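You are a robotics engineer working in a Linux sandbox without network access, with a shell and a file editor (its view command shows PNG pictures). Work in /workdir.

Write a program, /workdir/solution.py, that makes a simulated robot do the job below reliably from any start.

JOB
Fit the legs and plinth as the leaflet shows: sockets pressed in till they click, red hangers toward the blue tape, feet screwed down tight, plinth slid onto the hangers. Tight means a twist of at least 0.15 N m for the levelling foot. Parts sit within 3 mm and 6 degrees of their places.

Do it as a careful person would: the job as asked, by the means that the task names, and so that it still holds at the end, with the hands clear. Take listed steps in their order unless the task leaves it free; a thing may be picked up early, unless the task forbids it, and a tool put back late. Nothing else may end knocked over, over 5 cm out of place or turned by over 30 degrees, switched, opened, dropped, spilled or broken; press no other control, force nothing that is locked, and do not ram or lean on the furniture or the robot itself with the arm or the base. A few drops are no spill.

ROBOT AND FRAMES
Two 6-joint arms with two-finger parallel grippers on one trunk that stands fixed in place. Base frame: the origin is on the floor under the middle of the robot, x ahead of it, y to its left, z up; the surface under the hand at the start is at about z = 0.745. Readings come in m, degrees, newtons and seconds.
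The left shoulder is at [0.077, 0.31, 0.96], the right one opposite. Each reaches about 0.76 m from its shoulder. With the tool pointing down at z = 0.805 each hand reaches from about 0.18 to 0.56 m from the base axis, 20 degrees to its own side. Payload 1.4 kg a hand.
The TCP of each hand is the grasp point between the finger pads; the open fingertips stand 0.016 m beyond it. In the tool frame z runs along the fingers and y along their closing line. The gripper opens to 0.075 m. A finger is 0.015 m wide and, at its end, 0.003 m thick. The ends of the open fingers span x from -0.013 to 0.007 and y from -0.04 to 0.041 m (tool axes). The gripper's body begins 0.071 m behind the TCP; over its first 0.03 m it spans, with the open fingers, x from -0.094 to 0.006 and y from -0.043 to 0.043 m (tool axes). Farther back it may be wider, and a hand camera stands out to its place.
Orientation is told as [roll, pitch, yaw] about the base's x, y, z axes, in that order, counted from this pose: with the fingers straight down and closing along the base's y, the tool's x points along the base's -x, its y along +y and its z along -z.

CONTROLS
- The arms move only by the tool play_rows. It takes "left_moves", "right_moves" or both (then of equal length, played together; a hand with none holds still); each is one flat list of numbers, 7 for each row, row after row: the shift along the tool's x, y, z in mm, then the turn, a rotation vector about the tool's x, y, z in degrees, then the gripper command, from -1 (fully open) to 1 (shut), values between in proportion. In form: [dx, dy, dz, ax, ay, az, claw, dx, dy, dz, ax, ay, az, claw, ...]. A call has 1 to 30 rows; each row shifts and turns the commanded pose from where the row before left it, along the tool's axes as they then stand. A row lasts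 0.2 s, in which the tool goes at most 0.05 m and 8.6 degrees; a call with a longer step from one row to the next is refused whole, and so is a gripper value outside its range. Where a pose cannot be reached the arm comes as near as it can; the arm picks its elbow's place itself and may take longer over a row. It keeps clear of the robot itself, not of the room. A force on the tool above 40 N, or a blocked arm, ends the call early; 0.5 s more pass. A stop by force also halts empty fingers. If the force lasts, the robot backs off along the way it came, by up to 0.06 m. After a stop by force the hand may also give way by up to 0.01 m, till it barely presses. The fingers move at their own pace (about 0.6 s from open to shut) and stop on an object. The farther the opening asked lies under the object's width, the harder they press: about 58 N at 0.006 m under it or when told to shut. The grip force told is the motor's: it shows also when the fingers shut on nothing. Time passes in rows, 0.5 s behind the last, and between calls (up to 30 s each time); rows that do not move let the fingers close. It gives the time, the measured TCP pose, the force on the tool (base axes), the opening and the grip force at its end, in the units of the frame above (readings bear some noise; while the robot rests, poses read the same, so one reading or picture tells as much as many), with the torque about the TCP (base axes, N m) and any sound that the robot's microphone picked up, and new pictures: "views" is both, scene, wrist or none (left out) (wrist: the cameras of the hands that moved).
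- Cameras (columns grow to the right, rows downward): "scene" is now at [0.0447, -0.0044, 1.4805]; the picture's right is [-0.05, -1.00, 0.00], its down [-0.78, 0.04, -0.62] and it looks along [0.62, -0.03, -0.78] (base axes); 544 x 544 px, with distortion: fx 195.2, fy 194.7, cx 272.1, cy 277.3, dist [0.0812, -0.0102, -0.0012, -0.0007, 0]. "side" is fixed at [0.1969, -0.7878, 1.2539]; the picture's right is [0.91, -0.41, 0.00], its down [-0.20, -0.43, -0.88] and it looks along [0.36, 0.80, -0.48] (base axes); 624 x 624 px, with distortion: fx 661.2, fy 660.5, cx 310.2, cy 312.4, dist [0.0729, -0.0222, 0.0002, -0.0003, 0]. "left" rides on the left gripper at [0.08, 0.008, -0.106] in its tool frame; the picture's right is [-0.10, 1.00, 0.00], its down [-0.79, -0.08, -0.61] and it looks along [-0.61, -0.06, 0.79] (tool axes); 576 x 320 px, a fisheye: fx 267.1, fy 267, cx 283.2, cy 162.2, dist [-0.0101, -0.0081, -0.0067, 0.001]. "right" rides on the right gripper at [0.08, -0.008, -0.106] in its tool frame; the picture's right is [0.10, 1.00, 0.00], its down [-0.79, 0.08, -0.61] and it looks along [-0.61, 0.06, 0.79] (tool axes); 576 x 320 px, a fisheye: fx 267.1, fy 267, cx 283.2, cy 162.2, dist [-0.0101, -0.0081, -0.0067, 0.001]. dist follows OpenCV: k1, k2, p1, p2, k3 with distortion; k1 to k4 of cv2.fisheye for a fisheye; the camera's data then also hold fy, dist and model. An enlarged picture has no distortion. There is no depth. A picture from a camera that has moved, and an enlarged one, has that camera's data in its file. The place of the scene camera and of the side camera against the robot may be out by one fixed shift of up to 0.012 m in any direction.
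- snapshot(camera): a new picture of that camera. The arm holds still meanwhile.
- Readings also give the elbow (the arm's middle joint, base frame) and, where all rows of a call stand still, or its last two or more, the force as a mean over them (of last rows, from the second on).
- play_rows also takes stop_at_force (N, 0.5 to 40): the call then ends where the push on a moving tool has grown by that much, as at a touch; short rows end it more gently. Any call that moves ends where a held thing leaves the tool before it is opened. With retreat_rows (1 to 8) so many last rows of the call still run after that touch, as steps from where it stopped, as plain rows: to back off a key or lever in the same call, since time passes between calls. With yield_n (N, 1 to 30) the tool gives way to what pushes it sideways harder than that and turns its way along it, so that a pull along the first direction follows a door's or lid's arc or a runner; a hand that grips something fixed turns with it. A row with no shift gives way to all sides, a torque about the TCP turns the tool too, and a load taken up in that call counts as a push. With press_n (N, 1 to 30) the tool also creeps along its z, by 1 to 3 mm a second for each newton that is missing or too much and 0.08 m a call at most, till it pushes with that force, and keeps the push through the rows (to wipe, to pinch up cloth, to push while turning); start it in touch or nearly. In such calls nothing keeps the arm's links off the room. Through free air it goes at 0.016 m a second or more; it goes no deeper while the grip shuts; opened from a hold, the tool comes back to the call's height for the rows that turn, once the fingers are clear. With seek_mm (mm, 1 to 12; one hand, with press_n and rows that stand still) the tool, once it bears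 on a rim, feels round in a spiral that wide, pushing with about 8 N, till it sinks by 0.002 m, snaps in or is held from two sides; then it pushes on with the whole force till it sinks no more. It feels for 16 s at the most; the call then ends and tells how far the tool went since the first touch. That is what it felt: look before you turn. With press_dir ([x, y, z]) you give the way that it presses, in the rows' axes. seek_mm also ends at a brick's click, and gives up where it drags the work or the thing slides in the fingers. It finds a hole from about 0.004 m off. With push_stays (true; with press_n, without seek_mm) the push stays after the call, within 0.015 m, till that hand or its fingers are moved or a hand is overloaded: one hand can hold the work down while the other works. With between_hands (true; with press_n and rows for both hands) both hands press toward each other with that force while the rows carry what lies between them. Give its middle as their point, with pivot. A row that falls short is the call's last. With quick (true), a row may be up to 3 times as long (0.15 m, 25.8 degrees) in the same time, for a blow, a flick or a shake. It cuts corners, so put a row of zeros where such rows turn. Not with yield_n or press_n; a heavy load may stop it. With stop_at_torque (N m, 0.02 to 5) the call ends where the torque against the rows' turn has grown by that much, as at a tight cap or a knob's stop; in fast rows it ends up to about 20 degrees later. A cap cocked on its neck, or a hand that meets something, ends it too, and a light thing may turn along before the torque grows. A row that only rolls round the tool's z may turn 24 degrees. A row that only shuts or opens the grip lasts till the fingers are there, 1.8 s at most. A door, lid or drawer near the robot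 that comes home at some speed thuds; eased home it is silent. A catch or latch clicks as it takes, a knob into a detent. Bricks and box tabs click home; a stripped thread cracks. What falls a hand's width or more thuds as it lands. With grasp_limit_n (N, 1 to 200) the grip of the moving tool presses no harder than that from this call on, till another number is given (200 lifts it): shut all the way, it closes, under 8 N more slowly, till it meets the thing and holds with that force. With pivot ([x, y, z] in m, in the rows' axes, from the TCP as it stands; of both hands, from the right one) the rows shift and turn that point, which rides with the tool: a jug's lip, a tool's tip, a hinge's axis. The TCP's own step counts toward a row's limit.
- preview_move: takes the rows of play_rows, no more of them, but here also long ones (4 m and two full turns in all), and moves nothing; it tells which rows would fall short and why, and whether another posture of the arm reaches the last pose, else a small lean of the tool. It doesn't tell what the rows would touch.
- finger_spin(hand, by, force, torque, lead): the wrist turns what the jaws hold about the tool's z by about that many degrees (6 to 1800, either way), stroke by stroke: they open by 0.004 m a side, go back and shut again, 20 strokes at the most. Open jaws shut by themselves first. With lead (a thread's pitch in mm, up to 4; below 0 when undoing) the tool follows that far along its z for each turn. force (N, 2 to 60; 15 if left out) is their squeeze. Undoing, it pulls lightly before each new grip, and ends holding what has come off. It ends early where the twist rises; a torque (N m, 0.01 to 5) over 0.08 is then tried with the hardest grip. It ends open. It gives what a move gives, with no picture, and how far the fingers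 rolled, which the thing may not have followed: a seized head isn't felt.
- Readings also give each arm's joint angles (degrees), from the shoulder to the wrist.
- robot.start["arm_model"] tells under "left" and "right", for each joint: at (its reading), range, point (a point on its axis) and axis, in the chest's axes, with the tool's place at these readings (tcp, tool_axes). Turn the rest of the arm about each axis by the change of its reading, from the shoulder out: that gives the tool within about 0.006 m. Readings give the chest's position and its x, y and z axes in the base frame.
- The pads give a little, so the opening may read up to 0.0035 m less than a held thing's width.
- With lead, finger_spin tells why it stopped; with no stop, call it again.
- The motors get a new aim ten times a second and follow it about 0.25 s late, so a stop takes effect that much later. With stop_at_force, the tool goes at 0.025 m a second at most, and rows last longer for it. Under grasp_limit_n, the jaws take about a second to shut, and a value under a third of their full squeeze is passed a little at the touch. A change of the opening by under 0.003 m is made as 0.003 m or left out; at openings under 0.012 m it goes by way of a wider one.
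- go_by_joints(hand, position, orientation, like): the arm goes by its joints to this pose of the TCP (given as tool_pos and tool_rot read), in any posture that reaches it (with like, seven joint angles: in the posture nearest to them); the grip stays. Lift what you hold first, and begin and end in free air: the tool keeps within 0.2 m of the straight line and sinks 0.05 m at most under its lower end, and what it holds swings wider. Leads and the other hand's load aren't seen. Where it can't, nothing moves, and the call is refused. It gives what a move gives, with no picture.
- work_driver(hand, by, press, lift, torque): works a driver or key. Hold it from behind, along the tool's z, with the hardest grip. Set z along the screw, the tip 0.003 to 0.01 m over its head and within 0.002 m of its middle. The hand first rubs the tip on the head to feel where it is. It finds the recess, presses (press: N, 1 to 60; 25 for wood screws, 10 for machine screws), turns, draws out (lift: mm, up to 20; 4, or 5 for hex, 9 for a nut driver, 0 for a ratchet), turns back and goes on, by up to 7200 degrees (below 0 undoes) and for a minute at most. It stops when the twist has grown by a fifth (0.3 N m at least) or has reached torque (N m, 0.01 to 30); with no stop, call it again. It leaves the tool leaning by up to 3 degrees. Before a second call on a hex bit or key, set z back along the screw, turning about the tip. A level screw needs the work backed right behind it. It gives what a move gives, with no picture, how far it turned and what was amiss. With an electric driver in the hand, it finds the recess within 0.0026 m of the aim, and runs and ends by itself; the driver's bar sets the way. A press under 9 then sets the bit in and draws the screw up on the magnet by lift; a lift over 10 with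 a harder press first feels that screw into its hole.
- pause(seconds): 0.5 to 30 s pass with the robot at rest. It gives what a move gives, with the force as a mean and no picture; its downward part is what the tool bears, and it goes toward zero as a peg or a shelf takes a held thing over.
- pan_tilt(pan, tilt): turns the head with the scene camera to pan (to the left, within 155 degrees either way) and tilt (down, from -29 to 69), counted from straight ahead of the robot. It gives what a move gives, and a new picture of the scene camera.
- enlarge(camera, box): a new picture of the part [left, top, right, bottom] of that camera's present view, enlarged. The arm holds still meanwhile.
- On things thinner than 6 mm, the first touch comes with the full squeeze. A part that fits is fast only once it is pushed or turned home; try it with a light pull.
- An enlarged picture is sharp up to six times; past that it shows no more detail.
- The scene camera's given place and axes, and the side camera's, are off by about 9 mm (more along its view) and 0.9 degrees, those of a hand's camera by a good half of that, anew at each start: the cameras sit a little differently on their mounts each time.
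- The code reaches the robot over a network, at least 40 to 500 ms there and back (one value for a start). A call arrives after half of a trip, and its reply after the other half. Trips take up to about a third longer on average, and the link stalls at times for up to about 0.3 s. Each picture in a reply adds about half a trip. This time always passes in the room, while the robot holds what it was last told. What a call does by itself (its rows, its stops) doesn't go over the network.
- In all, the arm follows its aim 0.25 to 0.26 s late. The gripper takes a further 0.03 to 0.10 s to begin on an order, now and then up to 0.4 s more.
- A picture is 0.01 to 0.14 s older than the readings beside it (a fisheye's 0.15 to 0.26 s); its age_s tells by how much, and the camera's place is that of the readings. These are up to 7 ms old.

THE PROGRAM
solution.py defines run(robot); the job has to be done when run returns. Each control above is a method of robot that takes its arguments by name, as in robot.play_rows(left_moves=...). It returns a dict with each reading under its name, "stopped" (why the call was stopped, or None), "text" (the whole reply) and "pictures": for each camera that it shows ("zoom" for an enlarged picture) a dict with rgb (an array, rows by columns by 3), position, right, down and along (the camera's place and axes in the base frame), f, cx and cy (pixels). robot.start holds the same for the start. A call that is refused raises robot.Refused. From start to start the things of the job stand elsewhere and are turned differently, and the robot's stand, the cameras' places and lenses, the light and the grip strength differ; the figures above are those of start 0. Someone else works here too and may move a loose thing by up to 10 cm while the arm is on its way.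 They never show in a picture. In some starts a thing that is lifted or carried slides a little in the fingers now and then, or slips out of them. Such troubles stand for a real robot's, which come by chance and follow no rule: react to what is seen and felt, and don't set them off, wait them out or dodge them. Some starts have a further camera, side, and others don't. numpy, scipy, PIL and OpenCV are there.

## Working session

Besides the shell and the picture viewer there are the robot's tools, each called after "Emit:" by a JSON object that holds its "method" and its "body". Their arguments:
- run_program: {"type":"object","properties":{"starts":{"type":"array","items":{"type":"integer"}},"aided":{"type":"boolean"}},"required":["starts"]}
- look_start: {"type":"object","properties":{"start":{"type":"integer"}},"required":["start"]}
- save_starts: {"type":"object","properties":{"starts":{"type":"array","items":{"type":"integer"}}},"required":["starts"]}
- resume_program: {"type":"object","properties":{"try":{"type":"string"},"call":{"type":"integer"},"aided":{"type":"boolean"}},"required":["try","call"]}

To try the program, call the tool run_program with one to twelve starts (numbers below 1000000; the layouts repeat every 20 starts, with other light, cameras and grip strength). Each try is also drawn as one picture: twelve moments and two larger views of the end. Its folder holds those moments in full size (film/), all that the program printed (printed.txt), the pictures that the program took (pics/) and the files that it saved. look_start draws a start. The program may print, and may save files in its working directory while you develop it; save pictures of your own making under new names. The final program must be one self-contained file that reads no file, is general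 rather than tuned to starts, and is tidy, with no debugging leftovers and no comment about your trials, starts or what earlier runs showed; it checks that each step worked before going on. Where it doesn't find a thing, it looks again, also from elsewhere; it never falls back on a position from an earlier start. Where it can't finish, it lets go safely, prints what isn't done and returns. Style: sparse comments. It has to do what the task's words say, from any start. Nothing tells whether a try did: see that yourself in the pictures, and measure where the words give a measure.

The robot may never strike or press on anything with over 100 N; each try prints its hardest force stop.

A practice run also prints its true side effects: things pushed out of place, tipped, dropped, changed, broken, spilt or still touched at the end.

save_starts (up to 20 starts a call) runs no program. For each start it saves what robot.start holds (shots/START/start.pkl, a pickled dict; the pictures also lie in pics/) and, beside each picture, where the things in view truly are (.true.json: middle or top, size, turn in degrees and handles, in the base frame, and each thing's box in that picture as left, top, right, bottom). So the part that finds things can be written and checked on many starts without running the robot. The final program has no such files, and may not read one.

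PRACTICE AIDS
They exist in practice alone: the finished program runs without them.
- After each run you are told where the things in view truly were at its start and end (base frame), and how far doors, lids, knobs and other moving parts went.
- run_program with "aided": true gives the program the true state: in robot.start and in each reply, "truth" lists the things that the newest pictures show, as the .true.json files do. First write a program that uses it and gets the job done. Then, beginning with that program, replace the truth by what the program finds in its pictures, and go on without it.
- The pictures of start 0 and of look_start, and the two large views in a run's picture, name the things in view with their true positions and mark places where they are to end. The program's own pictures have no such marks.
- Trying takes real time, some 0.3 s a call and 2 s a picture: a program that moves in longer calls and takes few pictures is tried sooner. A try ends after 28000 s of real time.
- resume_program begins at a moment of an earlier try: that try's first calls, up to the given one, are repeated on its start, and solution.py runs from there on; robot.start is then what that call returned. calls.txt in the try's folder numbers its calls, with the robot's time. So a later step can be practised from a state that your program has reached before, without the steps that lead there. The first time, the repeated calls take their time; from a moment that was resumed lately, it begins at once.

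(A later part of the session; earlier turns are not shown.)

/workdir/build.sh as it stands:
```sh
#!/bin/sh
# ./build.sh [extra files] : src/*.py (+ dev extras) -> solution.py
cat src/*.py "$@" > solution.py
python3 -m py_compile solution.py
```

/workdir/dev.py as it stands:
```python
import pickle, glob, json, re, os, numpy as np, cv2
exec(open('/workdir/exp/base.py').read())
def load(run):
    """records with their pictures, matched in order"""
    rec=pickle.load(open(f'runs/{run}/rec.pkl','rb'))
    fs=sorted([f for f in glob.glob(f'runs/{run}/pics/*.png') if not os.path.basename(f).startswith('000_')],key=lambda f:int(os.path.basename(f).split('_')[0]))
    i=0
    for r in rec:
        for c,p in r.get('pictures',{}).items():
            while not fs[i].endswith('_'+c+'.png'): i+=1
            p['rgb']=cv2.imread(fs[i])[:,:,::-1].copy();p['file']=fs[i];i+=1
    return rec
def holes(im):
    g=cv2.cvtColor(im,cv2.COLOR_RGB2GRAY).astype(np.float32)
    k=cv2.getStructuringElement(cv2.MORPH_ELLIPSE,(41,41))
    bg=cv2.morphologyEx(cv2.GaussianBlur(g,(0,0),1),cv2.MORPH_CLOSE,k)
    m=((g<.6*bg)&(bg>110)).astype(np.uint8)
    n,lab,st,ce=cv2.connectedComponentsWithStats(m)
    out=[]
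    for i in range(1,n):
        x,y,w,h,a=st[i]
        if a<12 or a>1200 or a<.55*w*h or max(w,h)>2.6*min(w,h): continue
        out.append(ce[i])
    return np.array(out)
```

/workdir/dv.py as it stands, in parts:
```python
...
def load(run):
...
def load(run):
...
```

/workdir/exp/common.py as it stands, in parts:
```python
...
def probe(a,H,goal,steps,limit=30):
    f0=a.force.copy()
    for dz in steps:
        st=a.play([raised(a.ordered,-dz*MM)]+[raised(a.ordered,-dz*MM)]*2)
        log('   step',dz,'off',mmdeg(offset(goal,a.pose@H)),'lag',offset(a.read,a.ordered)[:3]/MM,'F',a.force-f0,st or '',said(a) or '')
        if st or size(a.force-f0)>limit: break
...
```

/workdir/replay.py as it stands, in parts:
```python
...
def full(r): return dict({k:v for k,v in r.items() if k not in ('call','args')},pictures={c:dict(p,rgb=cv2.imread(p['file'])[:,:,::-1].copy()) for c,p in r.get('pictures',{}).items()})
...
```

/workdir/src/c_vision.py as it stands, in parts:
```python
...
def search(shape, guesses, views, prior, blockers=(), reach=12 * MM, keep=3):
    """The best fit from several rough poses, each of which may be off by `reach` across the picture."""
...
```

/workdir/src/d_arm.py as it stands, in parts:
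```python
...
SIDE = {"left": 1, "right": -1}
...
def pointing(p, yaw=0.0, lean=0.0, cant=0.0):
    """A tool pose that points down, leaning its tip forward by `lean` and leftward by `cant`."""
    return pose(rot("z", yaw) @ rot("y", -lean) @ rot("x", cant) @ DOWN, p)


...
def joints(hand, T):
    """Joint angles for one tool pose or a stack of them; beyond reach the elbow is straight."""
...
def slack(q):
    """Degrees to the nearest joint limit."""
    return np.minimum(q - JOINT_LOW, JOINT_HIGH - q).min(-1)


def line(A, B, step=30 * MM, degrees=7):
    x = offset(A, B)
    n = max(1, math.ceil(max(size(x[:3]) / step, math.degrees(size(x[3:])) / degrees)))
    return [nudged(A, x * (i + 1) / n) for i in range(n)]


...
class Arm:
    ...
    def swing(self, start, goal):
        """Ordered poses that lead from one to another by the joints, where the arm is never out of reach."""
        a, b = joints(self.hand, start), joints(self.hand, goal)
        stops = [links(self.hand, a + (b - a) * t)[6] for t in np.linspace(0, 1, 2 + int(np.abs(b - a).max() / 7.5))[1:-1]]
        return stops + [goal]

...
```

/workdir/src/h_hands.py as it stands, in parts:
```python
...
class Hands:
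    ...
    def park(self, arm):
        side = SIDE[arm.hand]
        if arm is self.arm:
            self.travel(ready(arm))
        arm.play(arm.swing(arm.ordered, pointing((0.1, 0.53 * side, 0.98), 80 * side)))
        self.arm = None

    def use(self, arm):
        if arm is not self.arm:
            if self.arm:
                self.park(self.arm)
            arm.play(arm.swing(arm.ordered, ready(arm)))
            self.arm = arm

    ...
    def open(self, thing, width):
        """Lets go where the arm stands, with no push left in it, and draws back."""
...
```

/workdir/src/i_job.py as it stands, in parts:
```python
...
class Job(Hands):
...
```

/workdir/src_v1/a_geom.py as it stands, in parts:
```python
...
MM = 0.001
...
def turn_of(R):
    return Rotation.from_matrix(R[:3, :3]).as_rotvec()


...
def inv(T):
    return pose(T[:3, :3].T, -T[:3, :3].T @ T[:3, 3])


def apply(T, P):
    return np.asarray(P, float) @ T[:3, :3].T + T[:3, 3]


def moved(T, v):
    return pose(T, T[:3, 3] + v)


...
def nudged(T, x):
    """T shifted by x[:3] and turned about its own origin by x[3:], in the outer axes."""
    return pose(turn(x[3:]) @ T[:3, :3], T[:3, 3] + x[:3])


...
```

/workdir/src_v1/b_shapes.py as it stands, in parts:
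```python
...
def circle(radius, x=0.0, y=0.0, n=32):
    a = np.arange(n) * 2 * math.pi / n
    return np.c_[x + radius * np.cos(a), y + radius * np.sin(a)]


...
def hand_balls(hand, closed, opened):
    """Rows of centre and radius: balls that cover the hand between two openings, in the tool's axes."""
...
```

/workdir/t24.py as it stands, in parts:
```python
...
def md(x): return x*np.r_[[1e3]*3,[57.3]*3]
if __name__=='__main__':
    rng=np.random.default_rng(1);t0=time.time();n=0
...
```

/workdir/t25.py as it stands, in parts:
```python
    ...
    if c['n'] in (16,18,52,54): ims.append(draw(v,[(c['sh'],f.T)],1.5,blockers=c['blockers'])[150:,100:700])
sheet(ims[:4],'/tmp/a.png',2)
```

```bash
cd /workdir && cat src/a_geom.py; sed -n '/^def plinth_shape/,/^def board_shape/p;/^def hand_/,/^$/p;/^def finger/,/^$/p' src/b_shapes.py; grep -n "^SEATS" -A1 src/*.py; cat mock.py
```

```text
"""Fits sockets, posts, hangers, feet and the plinth to an upturned unit floor."""
import itertools
import math

import cv2
import numpy as np
from scipy.optimize import least_squares
from scipy.spatial import ConvexHull
from scipy.spatial.transform import Rotation

MM = 0.001
UP = np.array([0.0, 0.0, 1.0])
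TABLE_Z, TRAY_Z, BOARD_Z = 0.745, 0.754, 0.774


class Trouble(Exception):
    """A step did not work."""


# ---------------------------------------------------------------- poses

def unit(v):
    v = np.asarray(v, float)
    return v / np.maximum(np.linalg.norm(v, axis=-1, keepdims=True), 1e-12)


def size(v):
    return float(np.linalg.norm(v))


def turn(vector):
    return cv2.Rodrigues(np.asarray(vector, float))[0]


def turn_of(R):
    return Rotation.from_matrix(R[:3, :3]).as_rotvec()


def pose(R=None, p=(0, 0, 0)):
    T = np.eye(4)
    if R is not None:
        T[:3, :3] = R[:3, :3]
    T[:3, 3] = p
    return T


def shift(x=0.0, y=0.0, z=0.0):
    return pose(None, (x, y, z))


def rot(axis, degrees):
    c, s = math.cos(math.radians(degrees)), math.sin(math.radians(degrees))
    i, j = {"x": (1, 2), "y": (2, 0), "z": (0, 1)}[axis]
    T = np.eye(4)
    T[i, i], T[i, j], T[j, i], T[j, j] = c, -s, s, c
    return T


def inv(T):
    return pose(T[:3, :3].T, -T[:3, :3].T @ T[:3, 3])


def apply(T, P):
    return np.asarray(P, float) @ T[:3, :3].T + T[:3, 3]


def moved(T, v):
    return pose(T, T[:3, 3] + v)


def raised(T, dz):
    return moved(T, UP * dz)


def nudged(T, x):
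    """T shifted by x[:3] and turned about its own origin by x[3:], in the outer axes."""
    return pose(turn(x[3:]) @ T[:3, :3], T[:3, 3] + x[:3])


def offset(A, B):
    """The nudge that takes A to B."""
    return np.r_[B[:3, 3] - A[:3, 3], turn_of(B[:3, :3] @ A[:3, :3].T)]


def angle(a, b):
    return math.degrees(math.acos(np.clip(unit(a) @ unit(b), -1, 1)))


def yaw_of(T):
    return math.degrees(math.atan2(T[1, 0] - T[0, 1], T[0, 0] + T[1, 1]))


def wrap(degrees, period=360):
    return (degrees + period / 2) % period - period / 2


def level(T):
    return pose(rot("z", yaw_of(T)), T[:3, 3])


def plinth_shape(length=268.0, thick=16.0, high=88.0, apart=85.0, half=17.75, inner=15.25, gap=6.1, deep=8.3, slot=5.8,
                 low=22.3, top=50.0):
    s = Shape(4)
    s.block(rect(-length / 2, length / 2, 0, thick), 0, high)
    s.step = 2
    for x, side in itertools.product((apart, -apart), (1, -1)):
        hook = np.array([(half, 0), (inner, 0), (inner, -slot), (gap, -slot), (gap, -deep), (half, -deep)])
        s.prism((hook * [side, 1] + [x, 0])[::side], low, top)
        s.solid(rect(*sorted((x + side * gap, x + side * half)), -deep, -slot), low, top)
        s.solid(rect(*sorted((x + side * inner, x + side * half)), -deep, 2), low, top)
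    return s.done()


def finger_shape(width):
def finger_shape(width):
    """The outline of both fingers as the hand's own camera sees it, in the tool's axes."""
    """The outline of both fingers as the hand's own camera sees it, in the tool's axes."""
    s, ahead = Shape(1.5), np.array([1.0, 0, 0])
    s, ahead = Shape(1.5), np.array([1.0, 0, 0])
    back = [(7, 3.05, 14.5), (7.1, 7.55, -11.1), (7.3, 23.65, -50)]
    back = [(7, 3.05, 14.5), (7.1, 7.55, -11.1), (7.3, 23.65, -50)]
    pad = [(7, 0, 16), (-3.85, 0, 16), (-17.6, 0, 0), (-29.7, 0, -19.8)]
    pad = [(7, 0, 16), (-3.85, 0, 16), (-17.6, 0, 0), (-29.7, 0, -19.8)]
    for side, outline in itertools.product((1, -1), (back, pad)):
    for side, outline in itertools.product((1, -1), (back, pad)):
        corners = [(x, side * (width / MM / 2 + y), z) for x, y, z in outline]
        corners = [(x, side * (width / MM / 2 + y), z) for x, y, z in outline]
        for a, b in zip(corners, corners[1:]):
        for a, b in zip(corners, corners[1:]):
            s.edge(a, b, ahead, ahead)
            s.edge(a, b, ahead, ahead)
    return s.done()
    return s.done()



def hull(points):
    planes = np.unique(ConvexHull(np.array(points) * MM).equations.round(6), axis=0)
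    return planes * [1, 1, 1, -1]


# Slices through a finger: z, how far it reaches toward -x, and its thickness.
FINGER = [(16, -4, 3), (0, -18, 5.5), (-11, -27, 7.6), (-33, -49, 17), (-50, -90, 24), (-62, -97, 24)]


def hand_solids(width):
def hand_solids(width):
    half = width / MM / 2
    half = width / MM / 2
    solids = [hull([(x, side * (half + y), z) for z, far, thick in piece for x in (7.2, far) for y in (0, thick)])
    solids = [hull([(x, side * (half + y), z) for z, far, thick in piece for x in (7.2, far) for y in (0, thick)])
              for side in (1, -1) for piece in (FINGER[:3], FINGER[2:4], FINGER[3:])]
              for side in (1, -1) for piece in (FINGER[:3], FINGER[2:4], FINGER[3:])]
    return solids + [hull(list(itertools.product((-94, 9), (-50, 50), (-54, -90))))]
    return solids + [hull(list(itertools.product((-94, 9), (-50, 50), (-54, -90))))]



def hand_balls(hand, closed, opened):
def hand_balls(hand, closed, opened):
    """Rows of centre and radius: balls that cover the hand between two openings, in the tool's axes."""
    """Rows of centre and radius: balls that cover the hand between two openings, in the tool's axes."""
    z, far, thick = np.array(FINGER[::-1]).T
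    z, far, thick = np.array(FINGER[::-1]).T
    balls = []
    balls = []
    for height in (16, 10, 2, -8, -19, -30, -41, -51, -60):
    for height in (16, 10, 2, -8, -19, -30, -41, -51, -60):
        end, back = np.interp(height, z, far), np.interp(height, z, thick)
        end, back = np.interp(height, z, far), np.interp(height, z, thick)
        for x in np.linspace(7, end, 2 + int((7 - end) / 13)):
        for x in np.linspace(7, end, 2 + int((7 - end) / 13)):
            out = max(3, back * min(1, 1.25 - (7 - x) / (7 - end) * 0.75))
            out = max(3, back * min(1, 1.25 - (7 - x) / (7 - end) * 0.75))
            balls += [(x, side * y, height, 0) for side in (1, -1) for y in (closed / MM / 2 + 1.5, opened / MM / 2 + out)]
            balls += [(x, side * y, height, 0) for side in (1, -1) for y in (closed / MM / 2 + 1.5, opened / MM / 2 + out)]
    balls += [(x, y, -76, 15) for x in (-84, -58, -32, -4) for y in (-35, -12, 12, 35)]
    balls += [(x, y, -76, 15) for x in (-84, -58, -32, -4) for y in (-35, -12, 12, 35)]
    balls += [(-44, 0, height, 35) for height in (-105, -135)]
    balls += [(-44, 0, height, 35) for height in (-105, -135)]
    balls += [(x, 0, -123, 12) for x in (0, 20, 40, 60)]
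    balls += [(x, 0, -123, 12) for x in (0, 20, 40, 60)]
    balls += [(88, 9 if hand == "left" else -9, -118, 25), (-84, 0, -96, 20), (-44, 0, -180, 60)]
    balls += [(88, 9 if hand == "left" else -9, -118, 25), (-84, 0, -96, 20), (-44, 0, -180, 60)]
    return np.array(balls) * MM
    return np.array(balls) * MM



SEATS = np.array([[85, 51.3], [-85, 51.3], [85, -75.2], [-85, -75.2]])
HOLES = np.array([seat + corner for seat in SEATS for corner in square(34)])


def board_shape(holes=HOLES, hole=4.3, tape=109.2, bevel=0.3):
src/b_shapes.py:177:SEATS = np.array([[85, 51.3], [-85, 51.3], [85, -75.2], [-85, -75.2]])
src/b_shapes.py-178-HOLES = np.array([seat + corner for seat in SEATS for corner in square(34)])
import sys,glob,pickle,time,traceback,os
for _f in sorted(glob.glob('/workdir/src/*.py')): exec(compile(open(_f).read(),_f,'exec'))
np.set_printoptions(precision=2,suppress=True,linewidth=200)
VERB=os.environ.get('V');OUT=[]
def log(*a):
    if VERB: print(*a)
    if a[0]=='MOVE': OUT.append(f"{a[1][0].upper()}{a[2][:2]}{'' if a[4] else '~'}{a[3]:.0f}")
    if a[0] in('TROUBLE','DRAG','HIT','REACH'): OUT.append(' '.join(map(str,a)))
def dbg(*a,**k): pass
def dbg_scene(*a): pass
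def mmdeg(x): return x*np.r_[[1000]*3,[57.3]*3]
KN={k.name:k for k in PARTS+(BOARD,TRAY,LEAFLET)}
class Mock:
    def __init__(s,n):
        s.start=pickle.load(open(f'shots/{n}/start.pkl','rb'));s.things=[Thing(KN[k],T) for k,T in pickle.load(open(f'shots/scene{n}.pkl','rb'))]
        s.board=[t for t in s.things if t.kind is BOARD][0];s.cmd={h:Arm(s,h).read for h in SIDE};s.T=dict(s.cmd);s.w={h:.075 for h in SIDE};s.held={};s.on={};s.clock=0;s.calls=0;s.pics=0;s.hits=set();s.P=places()
    def reply(s,**k):
        r={'stopped':None,'text':'','left_joint angles':[0]*7,'right_joint angles':[0]*7};s.calls+=1
        for h in SIDE:
            r.update({h+'_tool_pos':s.T[h][:3,3],h+'_tool_rot':Rotation.from_matrix((s.T[h]@DOWN)[:3,:3]).as_euler('xyz',degrees=True),h+'_width':s.w[h],h+'_ft_force':[0,0,0],h+'_ft_torque':[0,0,0],h+'_grip_force':0})
        r.update(k);return r
    class Refused(Exception): pass
    def go_by_joints(s,hand,position,orientation,like):
        s.cmd[hand]=s.T[hand];return s.reply()
    def enlarge(s,camera,box):
        s.pics+=1;return s.reply(pictures={'zoom':dict(rgb=np.zeros((8,8,3)),f=1,cx=4,cy=4)})
    def seat(s,t):
        for p in s.P:
            T=s.board.T@p.T
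            if p.kind is t.kind and size((t.T-T)[:2,3])<.03 and t.T[2,2]>.9: return T
    def play_rows(s,stop_at_torque=None,grasp_limit_n=None,**k):
        (key,rows),=k.items();h=key[:-6];rows=np.reshape(rows,(-1,7));extra={};s.clock+=.7+.2*len(rows)
        assert 1<=len(rows)<=30 and np.linalg.norm(rows[:,:3],axis=1).max()<=50 and np.linalg.norm(rows[:,3:6],axis=1).max()<=8.6
        for r in rows:
            old=s.T[h];s.cmd[h]=s.cmd[h]@pose(turn(np.radians(r[3:6])),r[:3]*MM);T=s.cmd[h];w=.0375*(1-r[6])
            q=joints(h,T)
            if slack(q)<-1 and ('R',s.calls) not in s.hits: s.hits.add(('R',s.calls));log('REACH',np.round(q))
            if h in s.held and w>s.w[h]:
                t=s.held.pop(h)[0];S=s.seat(t)
                if S is not None:
                    if t not in s.on: t.T=raised(S,.0105 if t.kind is FOOT else 0)
                    s.on[t]=inv(s.board.T)@t.T
            if h in s.held:
                t,H=s.held[h]
                if t in s.on and t.kind is FOOT:
                    gap=t.T[2,3]-s.seat(t)[2,3]+offset(old,T)[5]/6.28*.003
                    t.T=raised(t.T,max(gap,0)-(t.T[2,3]-s.seat(t)[2,3]))
                    if gap<0: s.cmd[h]=old;extra['stopped']='torque';break
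                elif t in s.on:
                    B=T@H@inv(s.on[t]);s.board.T=pose(level(B),[*B[:2,3],BOARD_Z])
                    for u in s.on: u.T=s.board.T@s.on[u]
                else:
                    t.T=T@H;S=s.seat(t);z=(S[2,3] if S is not None else JOB.scene.grounded(t.kind.shape,t.T)[2,3])-t.T[2,3]
                    if S is not None and t.kind is FOOT: z+=.0105
                    if S is not None and z>-.002: T=moved(T,(S-t.T)[:3,3]*[1,1,0]);t.T=T@H
                    if z>0: T=raised(T,z);t.T=T@H
                    if z>.02 and t.kind is SOCKET: extra['heard']='snap'
            else:
                s.w[h]=w
                if w<.001:
                    c=(T@PAD)[:3,3];t=min([t for t in s.things if t.kind in PARTS],key=lambda t:Bulk([t],0).gap(c[None],reach=1,over=0))
                    G=inv(t.T)@T;s.w[h]=.016 if t.kind is PLINTH else .0424 if t.kind is FOOT else .026 if t.kind is POST else (.0502 if abs(G[1,1])>.7 else .0349) if t.kind is HANGER else (.0345 if (G@PAD)[2,3]>.006 else .05);s.held[h]=(t,inv(T)@t.T)
            s.T[h]=T
            b=hand_balls(h,s.w[h],s.w[h]);b[:,3]=np.maximum(0,b[:,3]-.004);mine=s.held.get(h,[None])[0]
            for t in s.things:
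                if t is not mine and size(t.middle-T[:3,3])<.45:
                    P=apply(T,b[:,:3]);g=Bulk([t],0).gap(P,b[:,3],over=0)
                    if mine and mine not in s.on and s.seat(mine) is None and t.kind not in(TRAY,BOARD): g=min(g,Bulk([t],0).gap(apply(mine.T,mine.kind.shape.points[::4]),over=0))
                    if g<-.001 and (s.calls,t) not in s.hits: s.hits.add((s.calls,t));log('HIT',t.kind.name,f'{g*1000:.0f}',[f.name for f in traceback.extract_stack()][-5:-3])
        return s.reply(**extra)
def search(shape,guesses,*a,**k):
    if not hasattr(shape,'corners'): return Fit(np.eye(4),1,99)
    c=[t for t in R.things if t.kind.shape is shape] or [R.board];t=min(c,key=lambda t:size((t.T-guesses[0])[:3,3]))
    return Fit(nearest_alike(t.kind,t.T,guesses[0]),1,99)
def hunt(shape,T,*a,**k): return search(shape,[T])
def fit(shape,T,*a,**k): return search(shape,[T])
def right_way_round(kind,T,*a): return T
def survey(s):
    s.loose=[Thing(t.kind,t.T) for t in R.things if t.kind in PARTS and t not in R.on]
    s.tray,s.leaflet=[[Thing(t.kind,t.T) for t in R.things if t.kind is k][0] for k in(TRAY,LEAFLET)];s.board=s.board or Thing(BOARD,R.board.T);s.move_board(R.board.T);R.pics+=8
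Scene.survey=survey
Arm.pushing=lambda s,order,force,at=None,twist=(0,0,0): nudged(order,np.r_[0,0,force[2]*.0012,0,0,twist[2]/9.5])
Arm.learn=lambda s,*a:s.sightings.append(0)
for n in map(int,sys.argv[1:]):
    R=Mock(n);OUT.clear();t0=time.time()
    if os.environ.get('PRE'): exec(os.environ['PRE'])
    try: JOB=Job(R);JOB.work()
    except Exception: OUT.append(traceback.format_exc())
    print(n,f'{time.time()-t0:.0f}s sim {R.clock:.0f} calls {R.calls} pics {R.pics} done {sum(p.done for p in JOB.scene.places)}:',' '.join(o[:60] if 'Traceback' not in o else o[-400:] for o in OUT)[:700],flush=True)
```

```bash
cd /workdir && cat > exp/e13.py <<'E'


def run(robot):
    job=Job(robot);rng=np.random.default_rng(int(abs(robot.start['left_tool_pos'][1])*1e5));out=[]
    for a in job.arms: job.park(a)
    for arm in job.arms:
        job.use(arm);side=SIDE[arm.hand];n=0
        while n<150:
            T=pointing((.36,side*rng.uniform(-.02,.52),rng.uniform(.76,.98)),rng.uniform(-180,180),0)
            T=nudged(T,np.r_[0,0,0,rng.uniform(-.6,.6),rng.uniform(-.3,.8),0])
            E=moved(T,[-.25,0,0]);sl=[slack(joints(arm.hand,moved(T,[-d,0,0]))) for d in np.arange(0,.2,.02)]
            if min(sl)<3: continue
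            way=arm.swing(arm.ordered,T)
            if len(way)>27: continue
            rows=[];A=arm.ordered
            for B in way+[E]:
                s=inv(A)@B;A=B;rows+=[*s[:3,3]/MM,*np.degrees(turn_of(s)),-1]
            try: r=robot.preview_move(**{arm.hand+'_moves':[float(v) for v in rows]})
            except robot.Refused as e: r={'text':'REFUSED '+str(e)}
            out.append((arm.hand,T,len(way)+1,r['text']));n+=1
    pickle.dump(out,open('probe.pkl','wb'))
E
./build.sh exp/dev.py exp/e13.py
```

```text
(no output)
```

Emit:
{"method": "run_program", "body": {"starts": [0,1,2,3]}}

```text
start 0: the program ran to its end; ended at 65 s after 306 calls; force stops 0; side effects: none; picture: runs/018_start0/film.png
truly, at the start (base frame, m): upturned unit floor middle [0.517, -0.01, 0.765], turned -94.0 degrees; square leg post middle [0.562, 0.248, 0.793], turned -9.0 degrees; square leg post middle [0.431, 0.195, 0.793], turned 44.0 degrees; square leg post middle [0.526, 0.348, 0.793], turned 71.0 degrees; square leg post middle [0.356, 0.234, 0.793], turned -1.0 degrees; plinth hanger middle [0.383, -0.244, 0.762], turned -170.0 degrees; plinth hanger middle [0.453, -0.301, 0.762], turned -27.0 degrees; short plinth middle [0.497, -0.404, 0.798], turned 179.0 degrees; knock in leg socket middle [0.352, 0.385, 0.768], turned 53.0 degrees; knock in leg socket middle [0.645, 0.336, 0.772], turned -64.0 degrees; knock in leg socket middle [0.428, 0.286, 0.772], turned -30.0 degrees; knock in leg socket middle [0.642, 0.256, 0.772], turned -154.0 degrees; levelling foot middle [0.599, -0.224, 0.769], turned -91.0 degrees; levelling foot middle [0.357, -0.317, 0.768], turned 0.0 degrees; levelling foot middle [0.519, -0.223, 0.769],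 turned -91.0 degrees; levelling foot middle [0.518, -0.303, 0.769], turned -91.0 degrees
truly, at the end (base frame, m): upturned unit floor middle [0.517, -0.01, 0.765], turned -94.0 degrees; square leg post middle [0.562, 0.248, 0.793], turned -9.0 degrees; square leg post middle [0.431, 0.195, 0.793], turned 44.0 degrees; square leg post middle [0.526, 0.348, 0.793], turned 71.0 degrees; square leg post middle [0.356, 0.234, 0.793], turned -1.0 degrees; plinth hanger middle [0.383, -0.244, 0.762], turned -170.0 degrees; plinth hanger middle [0.453, -0.301, 0.762], turned -27.0 degrees; short plinth middle [0.497, -0.404, 0.798], turned 179.0 degrees; knock in leg socket middle [0.352, 0.385, 0.768], turned 53.0 degrees; knock in leg socket middle [0.645, 0.336, 0.772], turned -64.0 degrees; knock in leg socket middle [0.428, 0.286, 0.772], turned -30.0 degrees; knock in leg socket middle [0.642, 0.256, 0.772], turned -154.0 degrees; levelling foot middle [0.599, -0.224, 0.769], turned -91.0 degrees; levelling foot middle [0.357, -0.317, 0.768], turned 0.0 degrees; levelling foot middle [0.519, -0.223, 0.769], turned -91.0 degrees; levelling foot middle [0.518, -0.303, 0.769], turned -91.0 degrees

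start 1: the program ran to its end; ended at 143 s after 306 calls; force stops 0; side effects: none; picture: runs/018_start1/film.png
truly, at the start (base frame, m): upturned unit floor middle [0.565, -0.04, 0.765], turned -90.0 degrees; square leg post middle [0.604, 0.152, 0.793], turned 105.0 degrees; square leg post middle [0.409, 0.194, 0.793], turned -72.0 degrees; square leg post middle [0.397, 0.306, 0.793], turned 64.0 degrees; square leg post middle [0.766, 0.306, 0.758], turned 11.0 degrees; plinth hanger middle [0.4, -0.038, 0.762], turned -148.0 degrees; plinth hanger middle [0.502, -0.317, 0.762], turned -176.0 degrees; short plinth middle [0.55, -0.421, 0.798], turned 180.0 degrees; knock in leg socket middle [0.648, 0.328, 0.772], turned 7.0 degrees; knock in leg socket middle [0.519, 0.39, 0.768], turned 85.0 degrees; knock in leg socket middle [0.468, 0.27, 0.772], turned 117.0 degrees; knock in leg socket middle [0.513, 0.169, 0.773], turned 117.0 degrees; levelling foot middle [0.415, -0.233, 0.768], turned -171.0 degrees; levelling foot middle [0.686, -0.348, 0.768], turned -9.0 degrees; levelling foot middle [0.568, -0.277, 0.769], turned 39.0 degrees; levelling foot middle [0.577, -0.366, 0.768], turned -14.0 degrees
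truly, at the end (base frame, m): upturned unit floor middle [0.565, -0.04, 0.765], turned -90.0 degrees; square leg post middle [0.604, 0.152, 0.793], turned 105.0 degrees; square leg post middle [0.409, 0.194, 0.793], turned -72.0 degrees; square leg post middle [0.397, 0.306, 0.793], turned 64.0 degrees; square leg post middle [0.766, 0.306, 0.758], turned 11.0 degrees; plinth hanger middle [0.4, -0.038, 0.762], turned -148.0 degrees; plinth hanger middle [0.502, -0.317, 0.762], turned -176.0 degrees; short plinth middle [0.55, -0.421, 0.798], turned 180.0 degrees; knock in leg socket middle [0.648, 0.328, 0.772], turned 7.0 degrees; knock in leg socket middle [0.519, 0.39, 0.768], turned 85.0 degrees; knock in leg socket middle [0.468, 0.27, 0.772], turned 117.0 degrees; knock in leg socket middle [0.513, 0.169, 0.773], turned 117.0 degrees; levelling foot middle [0.415, -0.233, 0.768], turned -171.0 degrees; levelling foot middle [0.686, -0.348, 0.768], turned -9.0 degrees; levelling foot middle [0.568, -0.277, 0.769], turned 39.0 degrees; levelling foot middle [0.577, -0.366, 0.768], turned -14.0 degrees

start 2: the program ran to its end; ended at 69 s after 306 calls; force stops 0; side effects: none; picture: runs/018_start2/film.png
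truly, at the start (base frame, m): upturned unit floor middle [0.509, -0.059, 0.765], turned -90.0 degrees; square leg post middle [0.421, 0.161, 0.793], turned -97.0 degrees; square leg post middle [0.442, 0.252, 0.793], turned 167.0 degrees; square leg post middle [0.343, 0.291, 0.793], turned -47.0 degrees; square leg post middle [0.353, 0.118, 0.793], turned 20.0 degrees; plinth hanger middle [0.342, -0.201, 0.762], turned -65.0 degrees; plinth hanger middle [0.43, -0.383, 0.762], turned 79.0 degrees; short plinth middle [0.495, -0.439, 0.798], turned -180.0 degrees; knock in leg socket middle [0.51, 0.312, 0.772], turned -79.0 degrees; knock in leg socket middle [0.532, 0.232, 0.773], turned -129.0 degrees; knock in leg socket middle [0.367, 0.375, 0.768], turned 2.0 degrees; knock in leg socket middle [0.624, 0.328, 0.772], turned -30.0 degrees; levelling foot middle [0.622, -0.277, 0.769], turned -173.0 degrees; levelling foot middle [0.607, -0.365, 0.769], turned 127.0 degrees; levelling foot middle [0.451, -0.263, 0.768], turned -179.0 degrees; levelling foot middle [0.515, -0.339, 0.769], turned -90.0 degrees
truly, at the end (base frame, m): upturned unit floor middle [0.509, -0.059, 0.765], turned -90.0 degrees; square leg post middle [0.421, 0.161, 0.793], turned -97.0 degrees; square leg post middle [0.442, 0.252, 0.793], turned 167.0 degrees; square leg post middle [0.343, 0.291, 0.793], turned -47.0 degrees; square leg post middle [0.353, 0.118, 0.793], turned 20.0 degrees; plinth hanger middle [0.342, -0.201, 0.762], turned -65.0 degrees; plinth hanger middle [0.43, -0.383, 0.762], turned 79.0 degrees; short plinth middle [0.495, -0.439, 0.798], turned -180.0 degrees; knock in leg socket middle [0.51, 0.312, 0.772], turned -79.0 degrees; knock in leg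 socket middle [0.532, 0.232, 0.773], turned -129.0 degrees; knock in leg socket middle [0.367, 0.375, 0.768], turned 2.0 degrees; knock in leg socket middle [0.624, 0.328, 0.772], turned -30.0 degrees; levelling foot middle [0.622, -0.277, 0.769], turned -173.0 degrees; levelling foot middle [0.607, -0.365, 0.769], turned 127.0 degrees; levelling foot middle [0.451, -0.263, 0.768], turned -179.0 degrees; levelling foot middle [0.515, -0.339, 0.769], turned -90.0 degrees

start 3: the program ran to its end; ended at 38 s after 306 calls; force stops 0; side effects: none; picture: runs/018_start3/film.png
truly, at the start (base frame, m): upturned unit floor middle [0.408, 0.012, 0.765], turned -90.0 degrees; square leg post middle [0.45, 0.293, 0.793], turned 175.0 degrees; square leg post middle [0.272, 0.409, 0.793], turned -164.0 degrees; square leg post middle [0.264, 0.225, 0.793], turned -134.0 degrees; square leg post middle [0.243, 0.017, 0.793], turned 135.0 degrees; plinth hanger middle [0.236, -0.301, 0.761], turned -116.0 degrees; plinth hanger middle [0.345, -0.258, 0.762], turned 157.0 degrees; short plinth middle [0.431, -0.337, 0.798], turned 6.0 degrees; knock in leg socket middle [0.552, 0.386, 0.768], turned 136.0 degrees; knock in leg socket middle [0.366, 0.349, 0.772], turned 25.0 degrees; knock in leg socket middle [0.454, 0.392, 0.772], turned -93.0 degrees; knock in leg socket middle [0.281, 0.333, 0.772], turned 164.0 degrees; levelling foot middle [0.543, -0.162, 0.768], turned -170.0 degrees; levelling foot middle [0.496, -0.267, 0.769], turned -90.0 degrees; levelling foot middle [0.348, -0.168, 0.768], turned 14.0 degrees; levelling foot middle [0.416, -0.268, 0.769], turned -90.0 degrees
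truly, at the end (base frame, m): upturned unit floor middle [0.408, 0.012, 0.765], turned -90.0 degrees; square leg post middle [0.45, 0.293, 0.793], turned 175.0 degrees; square leg post middle [0.272, 0.409, 0.793], turned -164.0 degrees; square leg post middle [0.264, 0.225, 0.793], turned -134.0 degrees; square leg post middle [0.243, 0.017, 0.793], turned 135.0 degrees; plinth hanger middle [0.236, -0.301, 0.761], turned -116.0 degrees; plinth hanger middle [0.345, -0.258, 0.762], turned 157.0 degrees; short plinth middle [0.431, -0.337, 0.798], turned 6.0 degrees; knock in leg socket middle [0.552, 0.386, 0.768], turned 136.0 degrees; knock in leg socket middle [0.366, 0.349, 0.772], turned 25.0 degrees; knock in leg socket middle [0.454, 0.392, 0.772], turned -93.0 degrees; knock in leg socket middle [0.281, 0.333, 0.772], turned 164.0 degrees; levelling foot middle [0.543, -0.162, 0.768], turned -170.0 degrees; levelling foot middle [0.496, -0.267, 0.769], turned -90.0 degrees; levelling foot middle [0.348, -0.168, 0.768], turned 14.0 degrees; levelling foot middle [0.416, -0.268, 0.769], turned -90.0 degrees
```

```bash
cd /workdir; python3 - <<'E'
import pickle,re,collections
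C=collections.Counter();ex={}
for n in range(4):
    for h,T,k,t in pickle.load(open(f'runs/018_start{n}/probe.pkl','rb')):
        key=re.sub(r'-?[\d.]+','N',t)[:230];C[key]+=1;ex[key]=t
for k,c in C.most_common(12): print(c,ex[k][:420].replace('\n',' | '))
E
```

```text
431 left hand would fall short: row 16 (row 16: the arm would meet the robot's body; short by 0.1 m and 0.0 degrees; no clear posture reaches the last pose from here)
412 right hand would fall short: row 16 (row 16: the arm would meet the robot's body; short by 0.098 m and 0.0 degrees; no clear posture reaches the last pose from here)
237 every row is in reach
51 right hand would fall short: row 14 (row 14: the arm would meet the robot's body; short by 0.085 m and 0.0 degrees; no clear posture reaches the last pose from here; it does with the tool turned by [-4.0, 13.0, 6.0] degrees about the base axes)
47 left hand would fall short: row 11 (row 11: the arm would meet the robot's body; short by 0.074 m and 0.0 degrees; no clear posture reaches the last pose from here; it does with the tool turned by [17.0, 23.0, 7.0] degrees about the base axes)
8 right hand would fall short: row 13 (row 13: joint 6 at its end (1 is at the shoulder); short by 0.014 m and 0.0 degrees; no clear posture reaches the last pose from here; it does with the tool turned by [-13.0, 7.0, -3.0] degrees about the base axes)
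4 left hand would fall short: row 13 (row 13: joint 6 at its end (1 is at the shoulder); short by 0.02 m and 0.0 degrees; no clear posture reaches the last pose from here; it does with the tool turned by [-5.0, 12.0, -7.0] degrees about the base axes)
4 right hand would fall short: row 11 (row 11: joint 4 at its end (1 is at the shoulder); short by 0.031 m and 0.0 degrees; no clear posture reaches the last pose from here)
2 left hand would fall short: row 6 (row 6: the arm would meet the robot's body; short by 0.056 m and 0.0 degrees; another posture of the arm reaches the last pose)
2 right hand would fall short: row 12 (row 12: joint 4, 6 at its end (1 is at the shoulder); short by 0.028 m and 0.0 degrees; no clear posture reaches the last pose from here; it does with the tool turned by [12.0, 9.0, 0.0] degrees about the base axes)
1 left hand would fall short: row 5 (row 5: joint 4 at its end (1 is at the shoulder); short by 0.023 m and 0.0 degrees; no clear posture reaches the last pose from here)
1 left hand would fall short: row 8 (row 8: joint 4 at its end (1 is at the shoulder); short by 0.013 m and 0.0 degrees; another posture of the arm reaches the last pose)
```

```bash
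cd /workdir && cat > t28.py <<'E'
import glob,pickle,re,sys
for _f in sorted(glob.glob('/workdir/src/*.py')): exec(compile(open(_f).read(),_f,'exec'))
np.set_printoptions(precision=3,suppress=True,linewidth=200)
D=[];free=[]
for n in range(4):
    for h,T,k,t in pickle.load(open(f'runs/018_start{n}/probe.pkl','rb')):
        m=re.search(r"row (\d+): the arm would meet the robot's body; short by ([\d.]+) m and ([\d.]+)",t)
        if m and int(m[1])==k: D.append((h,moved(T,[-.25+float(m[2]),0,0])))
        elif t.startswith('every'): free.append((h,moved(T,[-.25,0,0])))
pickle.dump((D,free),open('/tmp/body.pkl','wb'))
if __name__=='__main__':
    im=np.full((1000,1500,3),255,np.uint8)
    for h,T in D:
        b=hand_balls(h,.075,.075);P=apply(T,b[:,:3]);i=np.argmin(P[:,0]-b[:,3]);x=P[i,0]-b[i,3];y=P[i,1]*SIDE[h];z=P[i,2]
        c=(0,0,255) if b[i,0]>.07 else (255,0,0) if b[i,2]>-.065 else (0,160,0)
        cv2.circle(im,(int(50+y*1200),int(500-x*2000)),2,c,-1)
        cv2.circle(im,(int(50+y*1200),int(1000-(z-.72)*1100)),2,(int(np.clip(x*1500,0,255)),0,255-int(np.clip(x*1500,0,255))),-1)
        cv2.circle(im,(int(800+(z-.72)*1500),int(500-x*2000)),2,c,-1)
        cv2.circle(im,(int(800+T[1,3]*SIDE[h]*1200),int(1000-(T[0,3]-.1)*2000)),2,c,-1)
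    for v in np.arange(0,.26,.05): cv2.line(im,(0,int(500-v*2000)),(1500,int(500-v*2000)),(200,200,200));cv2.putText(im,f'{v:.2f}',(0,int(500-v*2000)),0,.4,(0,0,0))
    for v in np.arange(0,.61,.1): cv2.line(im,(int(50+v*1200),0),(int(50+v*1200),1000),(200,200,200))
    for v in np.arange(.75,1.2,.05): cv2.line(im,(int(800+(v-.72)*1500),0),(int(800+(v-.72)*1500),500),(200,200,200));cv2.putText(im,f'{v:.2f}',(int(800+(v-.72)*1500),510),0,.4,(0,0,0))
    cv2.imwrite('/tmp/a.png',im);print(len(D),len(free))
E
python3 t28.py
```

```text
943 237
```

View /tmp/a.png

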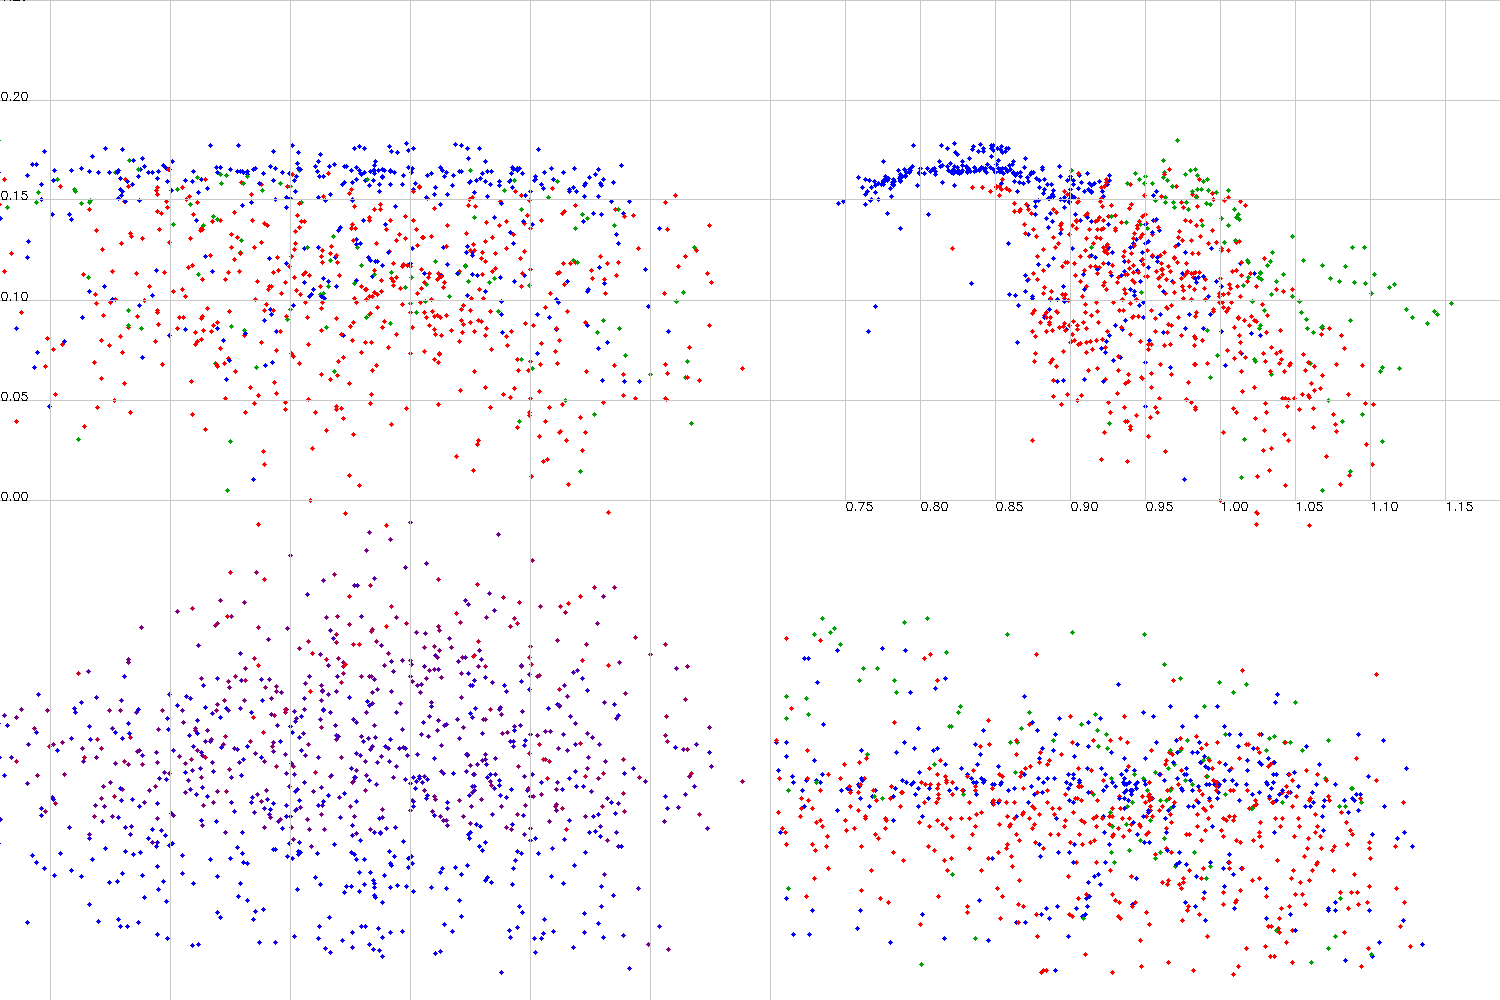

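```bash
cd /workdir && cat > t29.py <<'E'
import glob,pickle,re,sys
for _f in sorted(glob.glob('/workdir/src/*.py')): exec(compile(open(_f).read(),_f,'exec'))
np.set_printoptions(precision=1,suppress=True,linewidth=200)
D,free=pickle.load(open('/tmp/body.pkl','rb'))
B=np.array([hand_balls(h,.075,.075) for h,T in D]);TT=np.array([T for h,T in D]);S=np.array([SIDE[h] for h,T in D])
P=B[...,:3]@np.swapaxes(TT[:,:3,:3],1,2)+TT[:,None,:3,3];P[...,1]*=S[:,None];R=B[...,3]
def boxgap(b):
    lo,hi=np.array(b[::2])*MM,np.array(b[1::2])*MM;d=np.maximum(lo-P,P-hi)
    return (np.linalg.norm(np.maximum(d,0),axis=-1)+np.minimum(d.max(-1),0)-R)
def show(name,g):
    print(name,np.percentile(g*1000,[1,10,25,50,75,90,97,99,100]))
g=boxgap((-200,165,-400,400,0,885));show('now',g.min(1))
for b in ((-200,165,-600,600,0,885),(-200,165,-600,600,0,870),(-200,175,-600,600,0,875),(-200,170,-600,600,0,895)):
    show(str(b),boxgap(b).min(1))
g=boxgap((-200,165,-600,600,0,870));gm=g.min(1);i=g.argmin(1)
for k in np.argsort(-gm)[:400:12]:
    j=np.argmin(P[k,:,0]-R[k]);print(round(gm[k]*1000),'near ball',B[k,i[k]]*1000,'at',P[k,i[k]]*1000,'| rear',B[k,j]*1000,P[k,j]*1000,'q',joints(D[k][0],D[k][1]).round(0))
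E
python3 t29.py
```

```text
now [-31.5 -13.9  -6.8  -0.9   9.5  28.8  54.9  64.3  77.1]
(-200, 165, -600, 600, 0, 885) [-60.5 -19.9  -9.   -2.4   2.2  23.6  52.   64.1  72.6]
(-200, 165, -600, 600, 0, 870) [-50.1 -11.4  -4.   -0.8   6.8  35.3  66.5  78.9  87.6]
(-200, 175, -600, 600, 0, 875) [-56.8 -19.6 -12.3 -10.3  -1.8  29.9  60.6  73.5  82.6]
(-200, 170, -600, 600, 0, 895) [-66.9 -28.  -16.1  -8.6  -3.4  14.6  41.9  54.1  62.6]
88 near ball [ -4.  -40.5  16.    0. ] at [ 95.5 240.2 957.6] | rear [  88.   -9. -118.   25.] [  42.8  178.5 1101.9] q [ 28. -36. 131.  85.   7.  61.]
76 near ball [-4.  40.5 16.   0. ] at [131.2 324.3 946.4] | rear [ -44.    0. -180.   60.] [ 154.2  374.1 1143. ] q [ 37. -36. 133.  80.  -9. -39.]
69 near ball [ 7.  40.5 16.   0. ] at [147.6 343.  939.1] | rear [  88.   -9. -118.   25.] [  57.7  253.1 1043.1] q [-37. -51. 137.  79. -12.  25.]
59 near ball [ -4.  -40.5  16.    0. ] at [138.  269.6 929.4] | rear [ -44.    0. -180.   60.] [ 126.5  172.2 1108.4] q [-61. -27. 137.  77.  18.  41.]
56 near ball [  7.  -40.5  16.    0. ] at [129.3 230.9 925.6] | rear [-29.6 -60.8 -51.    0. ] [ 106.5  239.  1000.7] q [-10. -39. 139.  76. -32.  87.]
52 near ball [ -4.  -40.5  16.    0. ] at [123.1 369.  922.4] | rear [  88.    9. -118.   25.] [  77.6  378.3 1085.8] q [  7. -26. 138.  75.  26.  23.]
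47 near ball [  7.  -40.5  16.    0. ] at [211.6 349.4 839.4] | rear [  88.   -9. -118.   25.] [138.4 316.1 977.4] q [ -6.  -5. 139.  48.   2.  -0.]
42 near ball [  88.   -9. -118.   25.] at [130.4 262.9 936.6] | rear [  88.   -9. -118.   25.] [130.4 262.9 936.6] q [ 25.  -6. 146.  35. -21.  14.]
35 near ball [  7.   57.8 -41.    0. ] at [195.2 272.4 888.1] | rear [  88.   -9. -118.   25.] [122.3 345.  967.9] q [  9. -23. 150.  39. -17. -15.]
33 near ball [-4.  40.5 16.   0. ] at [144.5 260.5 903.1] | rear [  88.    9. -118.   25.] [ 130.1  181.8 1048. ] q [  1. -32. 142.  69.  -7. -64.]
28 near ball [ 7.  40.5 16.   0. ] at [155.7 253.7 898. ] | rear [ -44.    0. -180.   60.] [ 172.9  270.  1103.2] q [ 16. -40. 144.  63.  14. -64.]
26 near ball [  7.  -48.5 -19.    0. ] at [189.9 184.6 876. ] | rear [  88.    9. -118.   25.] [142.7 294.5 949.3] q [-20. -12. 145.  38. -10.  10.]
23 near ball [-4. 39. 16.  0.] at [180.5 231.9 887.5] | rear [-95.8 -49.5 -60.    0. ] [ 79.6 144.6 952.7] q [-58. -10. 136.  75.   3.  47.]
19 near ball [  7.  -40.5  16.    0. ] at [180.9 123.8 881.1] | rear [  88.    9. -118.   25.] [131.7 259.3 959.7] q [-23. -14. 143.  39. -26.   2.]
15 near ball [  88.    9. -118.   25.] at [118.6 312.1 910.2] | rear [  88.    9. -118.   25.] [118.6 312.1 910.2] q [-13. -10. 156.  23.  19.   0.]
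13 near ball [-4.  40.5 16.   0. ] at [120.8 382.7 882.5] | rear [  88.    9. -118.   25.] [ 109.8  334.9 1040.6] q [ 36.  -4. 135.  70.  -2.  -4.]
11 near ball [-95.8  49.5 -60.    0. ] at [175.8  45.9 857.7] | rear [-95.8  49.5 -60.    0. ] [175.8  45.9 857.7] q [ 50.  23. 124.  38.   3. -65.]
10 near ball [-95.8  49.5 -60.    0. ] at [175.1   6.3 841.3] | rear [ -44.    0. -180.   60.] [223.7  54.6 963.1] q [ 56.  21. 130.  22.  -2. -49.]
9 near ball [ -4. -39.  16.   0.] at [104.4 437.6 879.1] | rear [  7.  -61.5 -51.    0. ] [ 98.8 423.7 949. ] q [ 24. -20. 149.  59.  21. 100.]
8 near ball [  7.  -42.7   2.    0. ] at [172.4 372.9 872.1] | rear [  88.   -9. -118.   25.] [130.6 291.7 989.4] q [-25. -16. 142.  51.   1.  20.]
6 near ball [  7.  -61.5 -60.    0. ] at [170.9 401.1 853.9] | rear [  88.   -9. -118.   25.] [110.4 320.8 904.7] q [-21.  -5. 155.  24.   3.   2.]
5 near ball [-4. 39. 16.  0.] at [142.8 310.6 874.8] | rear [-90.6  49.5 -51.    0. ] [126.2 224.1 940.6] q [ 18. -20. 144.  66.  -0. -84.]
4 near ball [-35. -43. -19.   0.] at [168.6 157.4 861.4] | rear [-90.6 -49.5 -51.    0. ] [140.  122.4 907.3] q [-45.  16. 126.  57. -14.  95.]
3 near ball [ -3.6  53.2 -30.    0. ] at [167.9 300.7 870.1] | rear [-90.6  49.5 -51.    0. ] [159.2 374.9 919.4] q [   3.   -6.  146.   53.   19. -102.]
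2 near ball [  7.   61.5 -60.    0. ] at [167.4 337.3 819.9] | rear [  88.   -9. -118.   25.] [164.7 409.6 918.1] q [  2.  12. 156.  12. -25. -47.]
2 near ball [  7.   61.5 -60.    0. ] at [167.  223.2 834.9] | rear [ -44.    0. -180.   60.] [216.8 200.8 968.3] q [ 32.  -1. 156.  14.  -4. -39.]
1 near ball [  7.  -61.5 -60.    0. ] at [166.5 242.3 819. ] | rear [  88.    9. -118.   25.] [181.5 307.7 920.9] q [-33.  22. 144.  28.  25.  22.]
1 near ball [ 7. 39. 16.  0.] at [166.1 422.9 850.4] | rear [  88.    9. -118.   25.] [ 88.1 514.9 954.6] q [ 52.  -4. 135.  73. -16.  97.]
1 near ball [  7.  -61.5 -51.    0. ] at [165.9  26.1 832.6] | rear [  7.  -61.5 -51.    0. ] [165.9  26.1 832.6] q [-60.  38. 103.  49.   5.   8.]
1 near ball [  7.  -40.5  16.    0. ] at [165.6 418.3 831.9] | rear [  7.  -40.5  16.    0. ] [165.6 418.3 831.9] q [ 30.  16. 127.  61.  -2.  96.]
0 near ball [-46.   45.4 -30.    0. ] at [165.4 412.4 863.7] | rear [ -44.    0. -180.   60.] [ 179.8  436.  1018. ] q [ 48. -12. 149.  37.  -8. -73.]
0 near ball [-16.2 -40.5   2.    0. ] at [164.6 337.9 870.3] | rear [-95.8 -49.5 -60.    0. ] [133.8 383.6 955.3] q [-11. -19. 146.  59. -19. 106.]
0 near ball [  7.  -61.5 -51.    0. ] at [165.1 386.5 839.9] | rear [  7.  -61.5 -51.    0. ] [165.1 386.5 839.9] q [ 26.  16. 141.  38.  -9.  89.]
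0 near ball [-4.  40.5 16.   0. ] at [164.9 331.3 843.4] | rear [-90.6  49.5 -51.    0. ] [155.2 433.2 883.2] q [ 36.  13. 133.  60.  -5. -65.]
```

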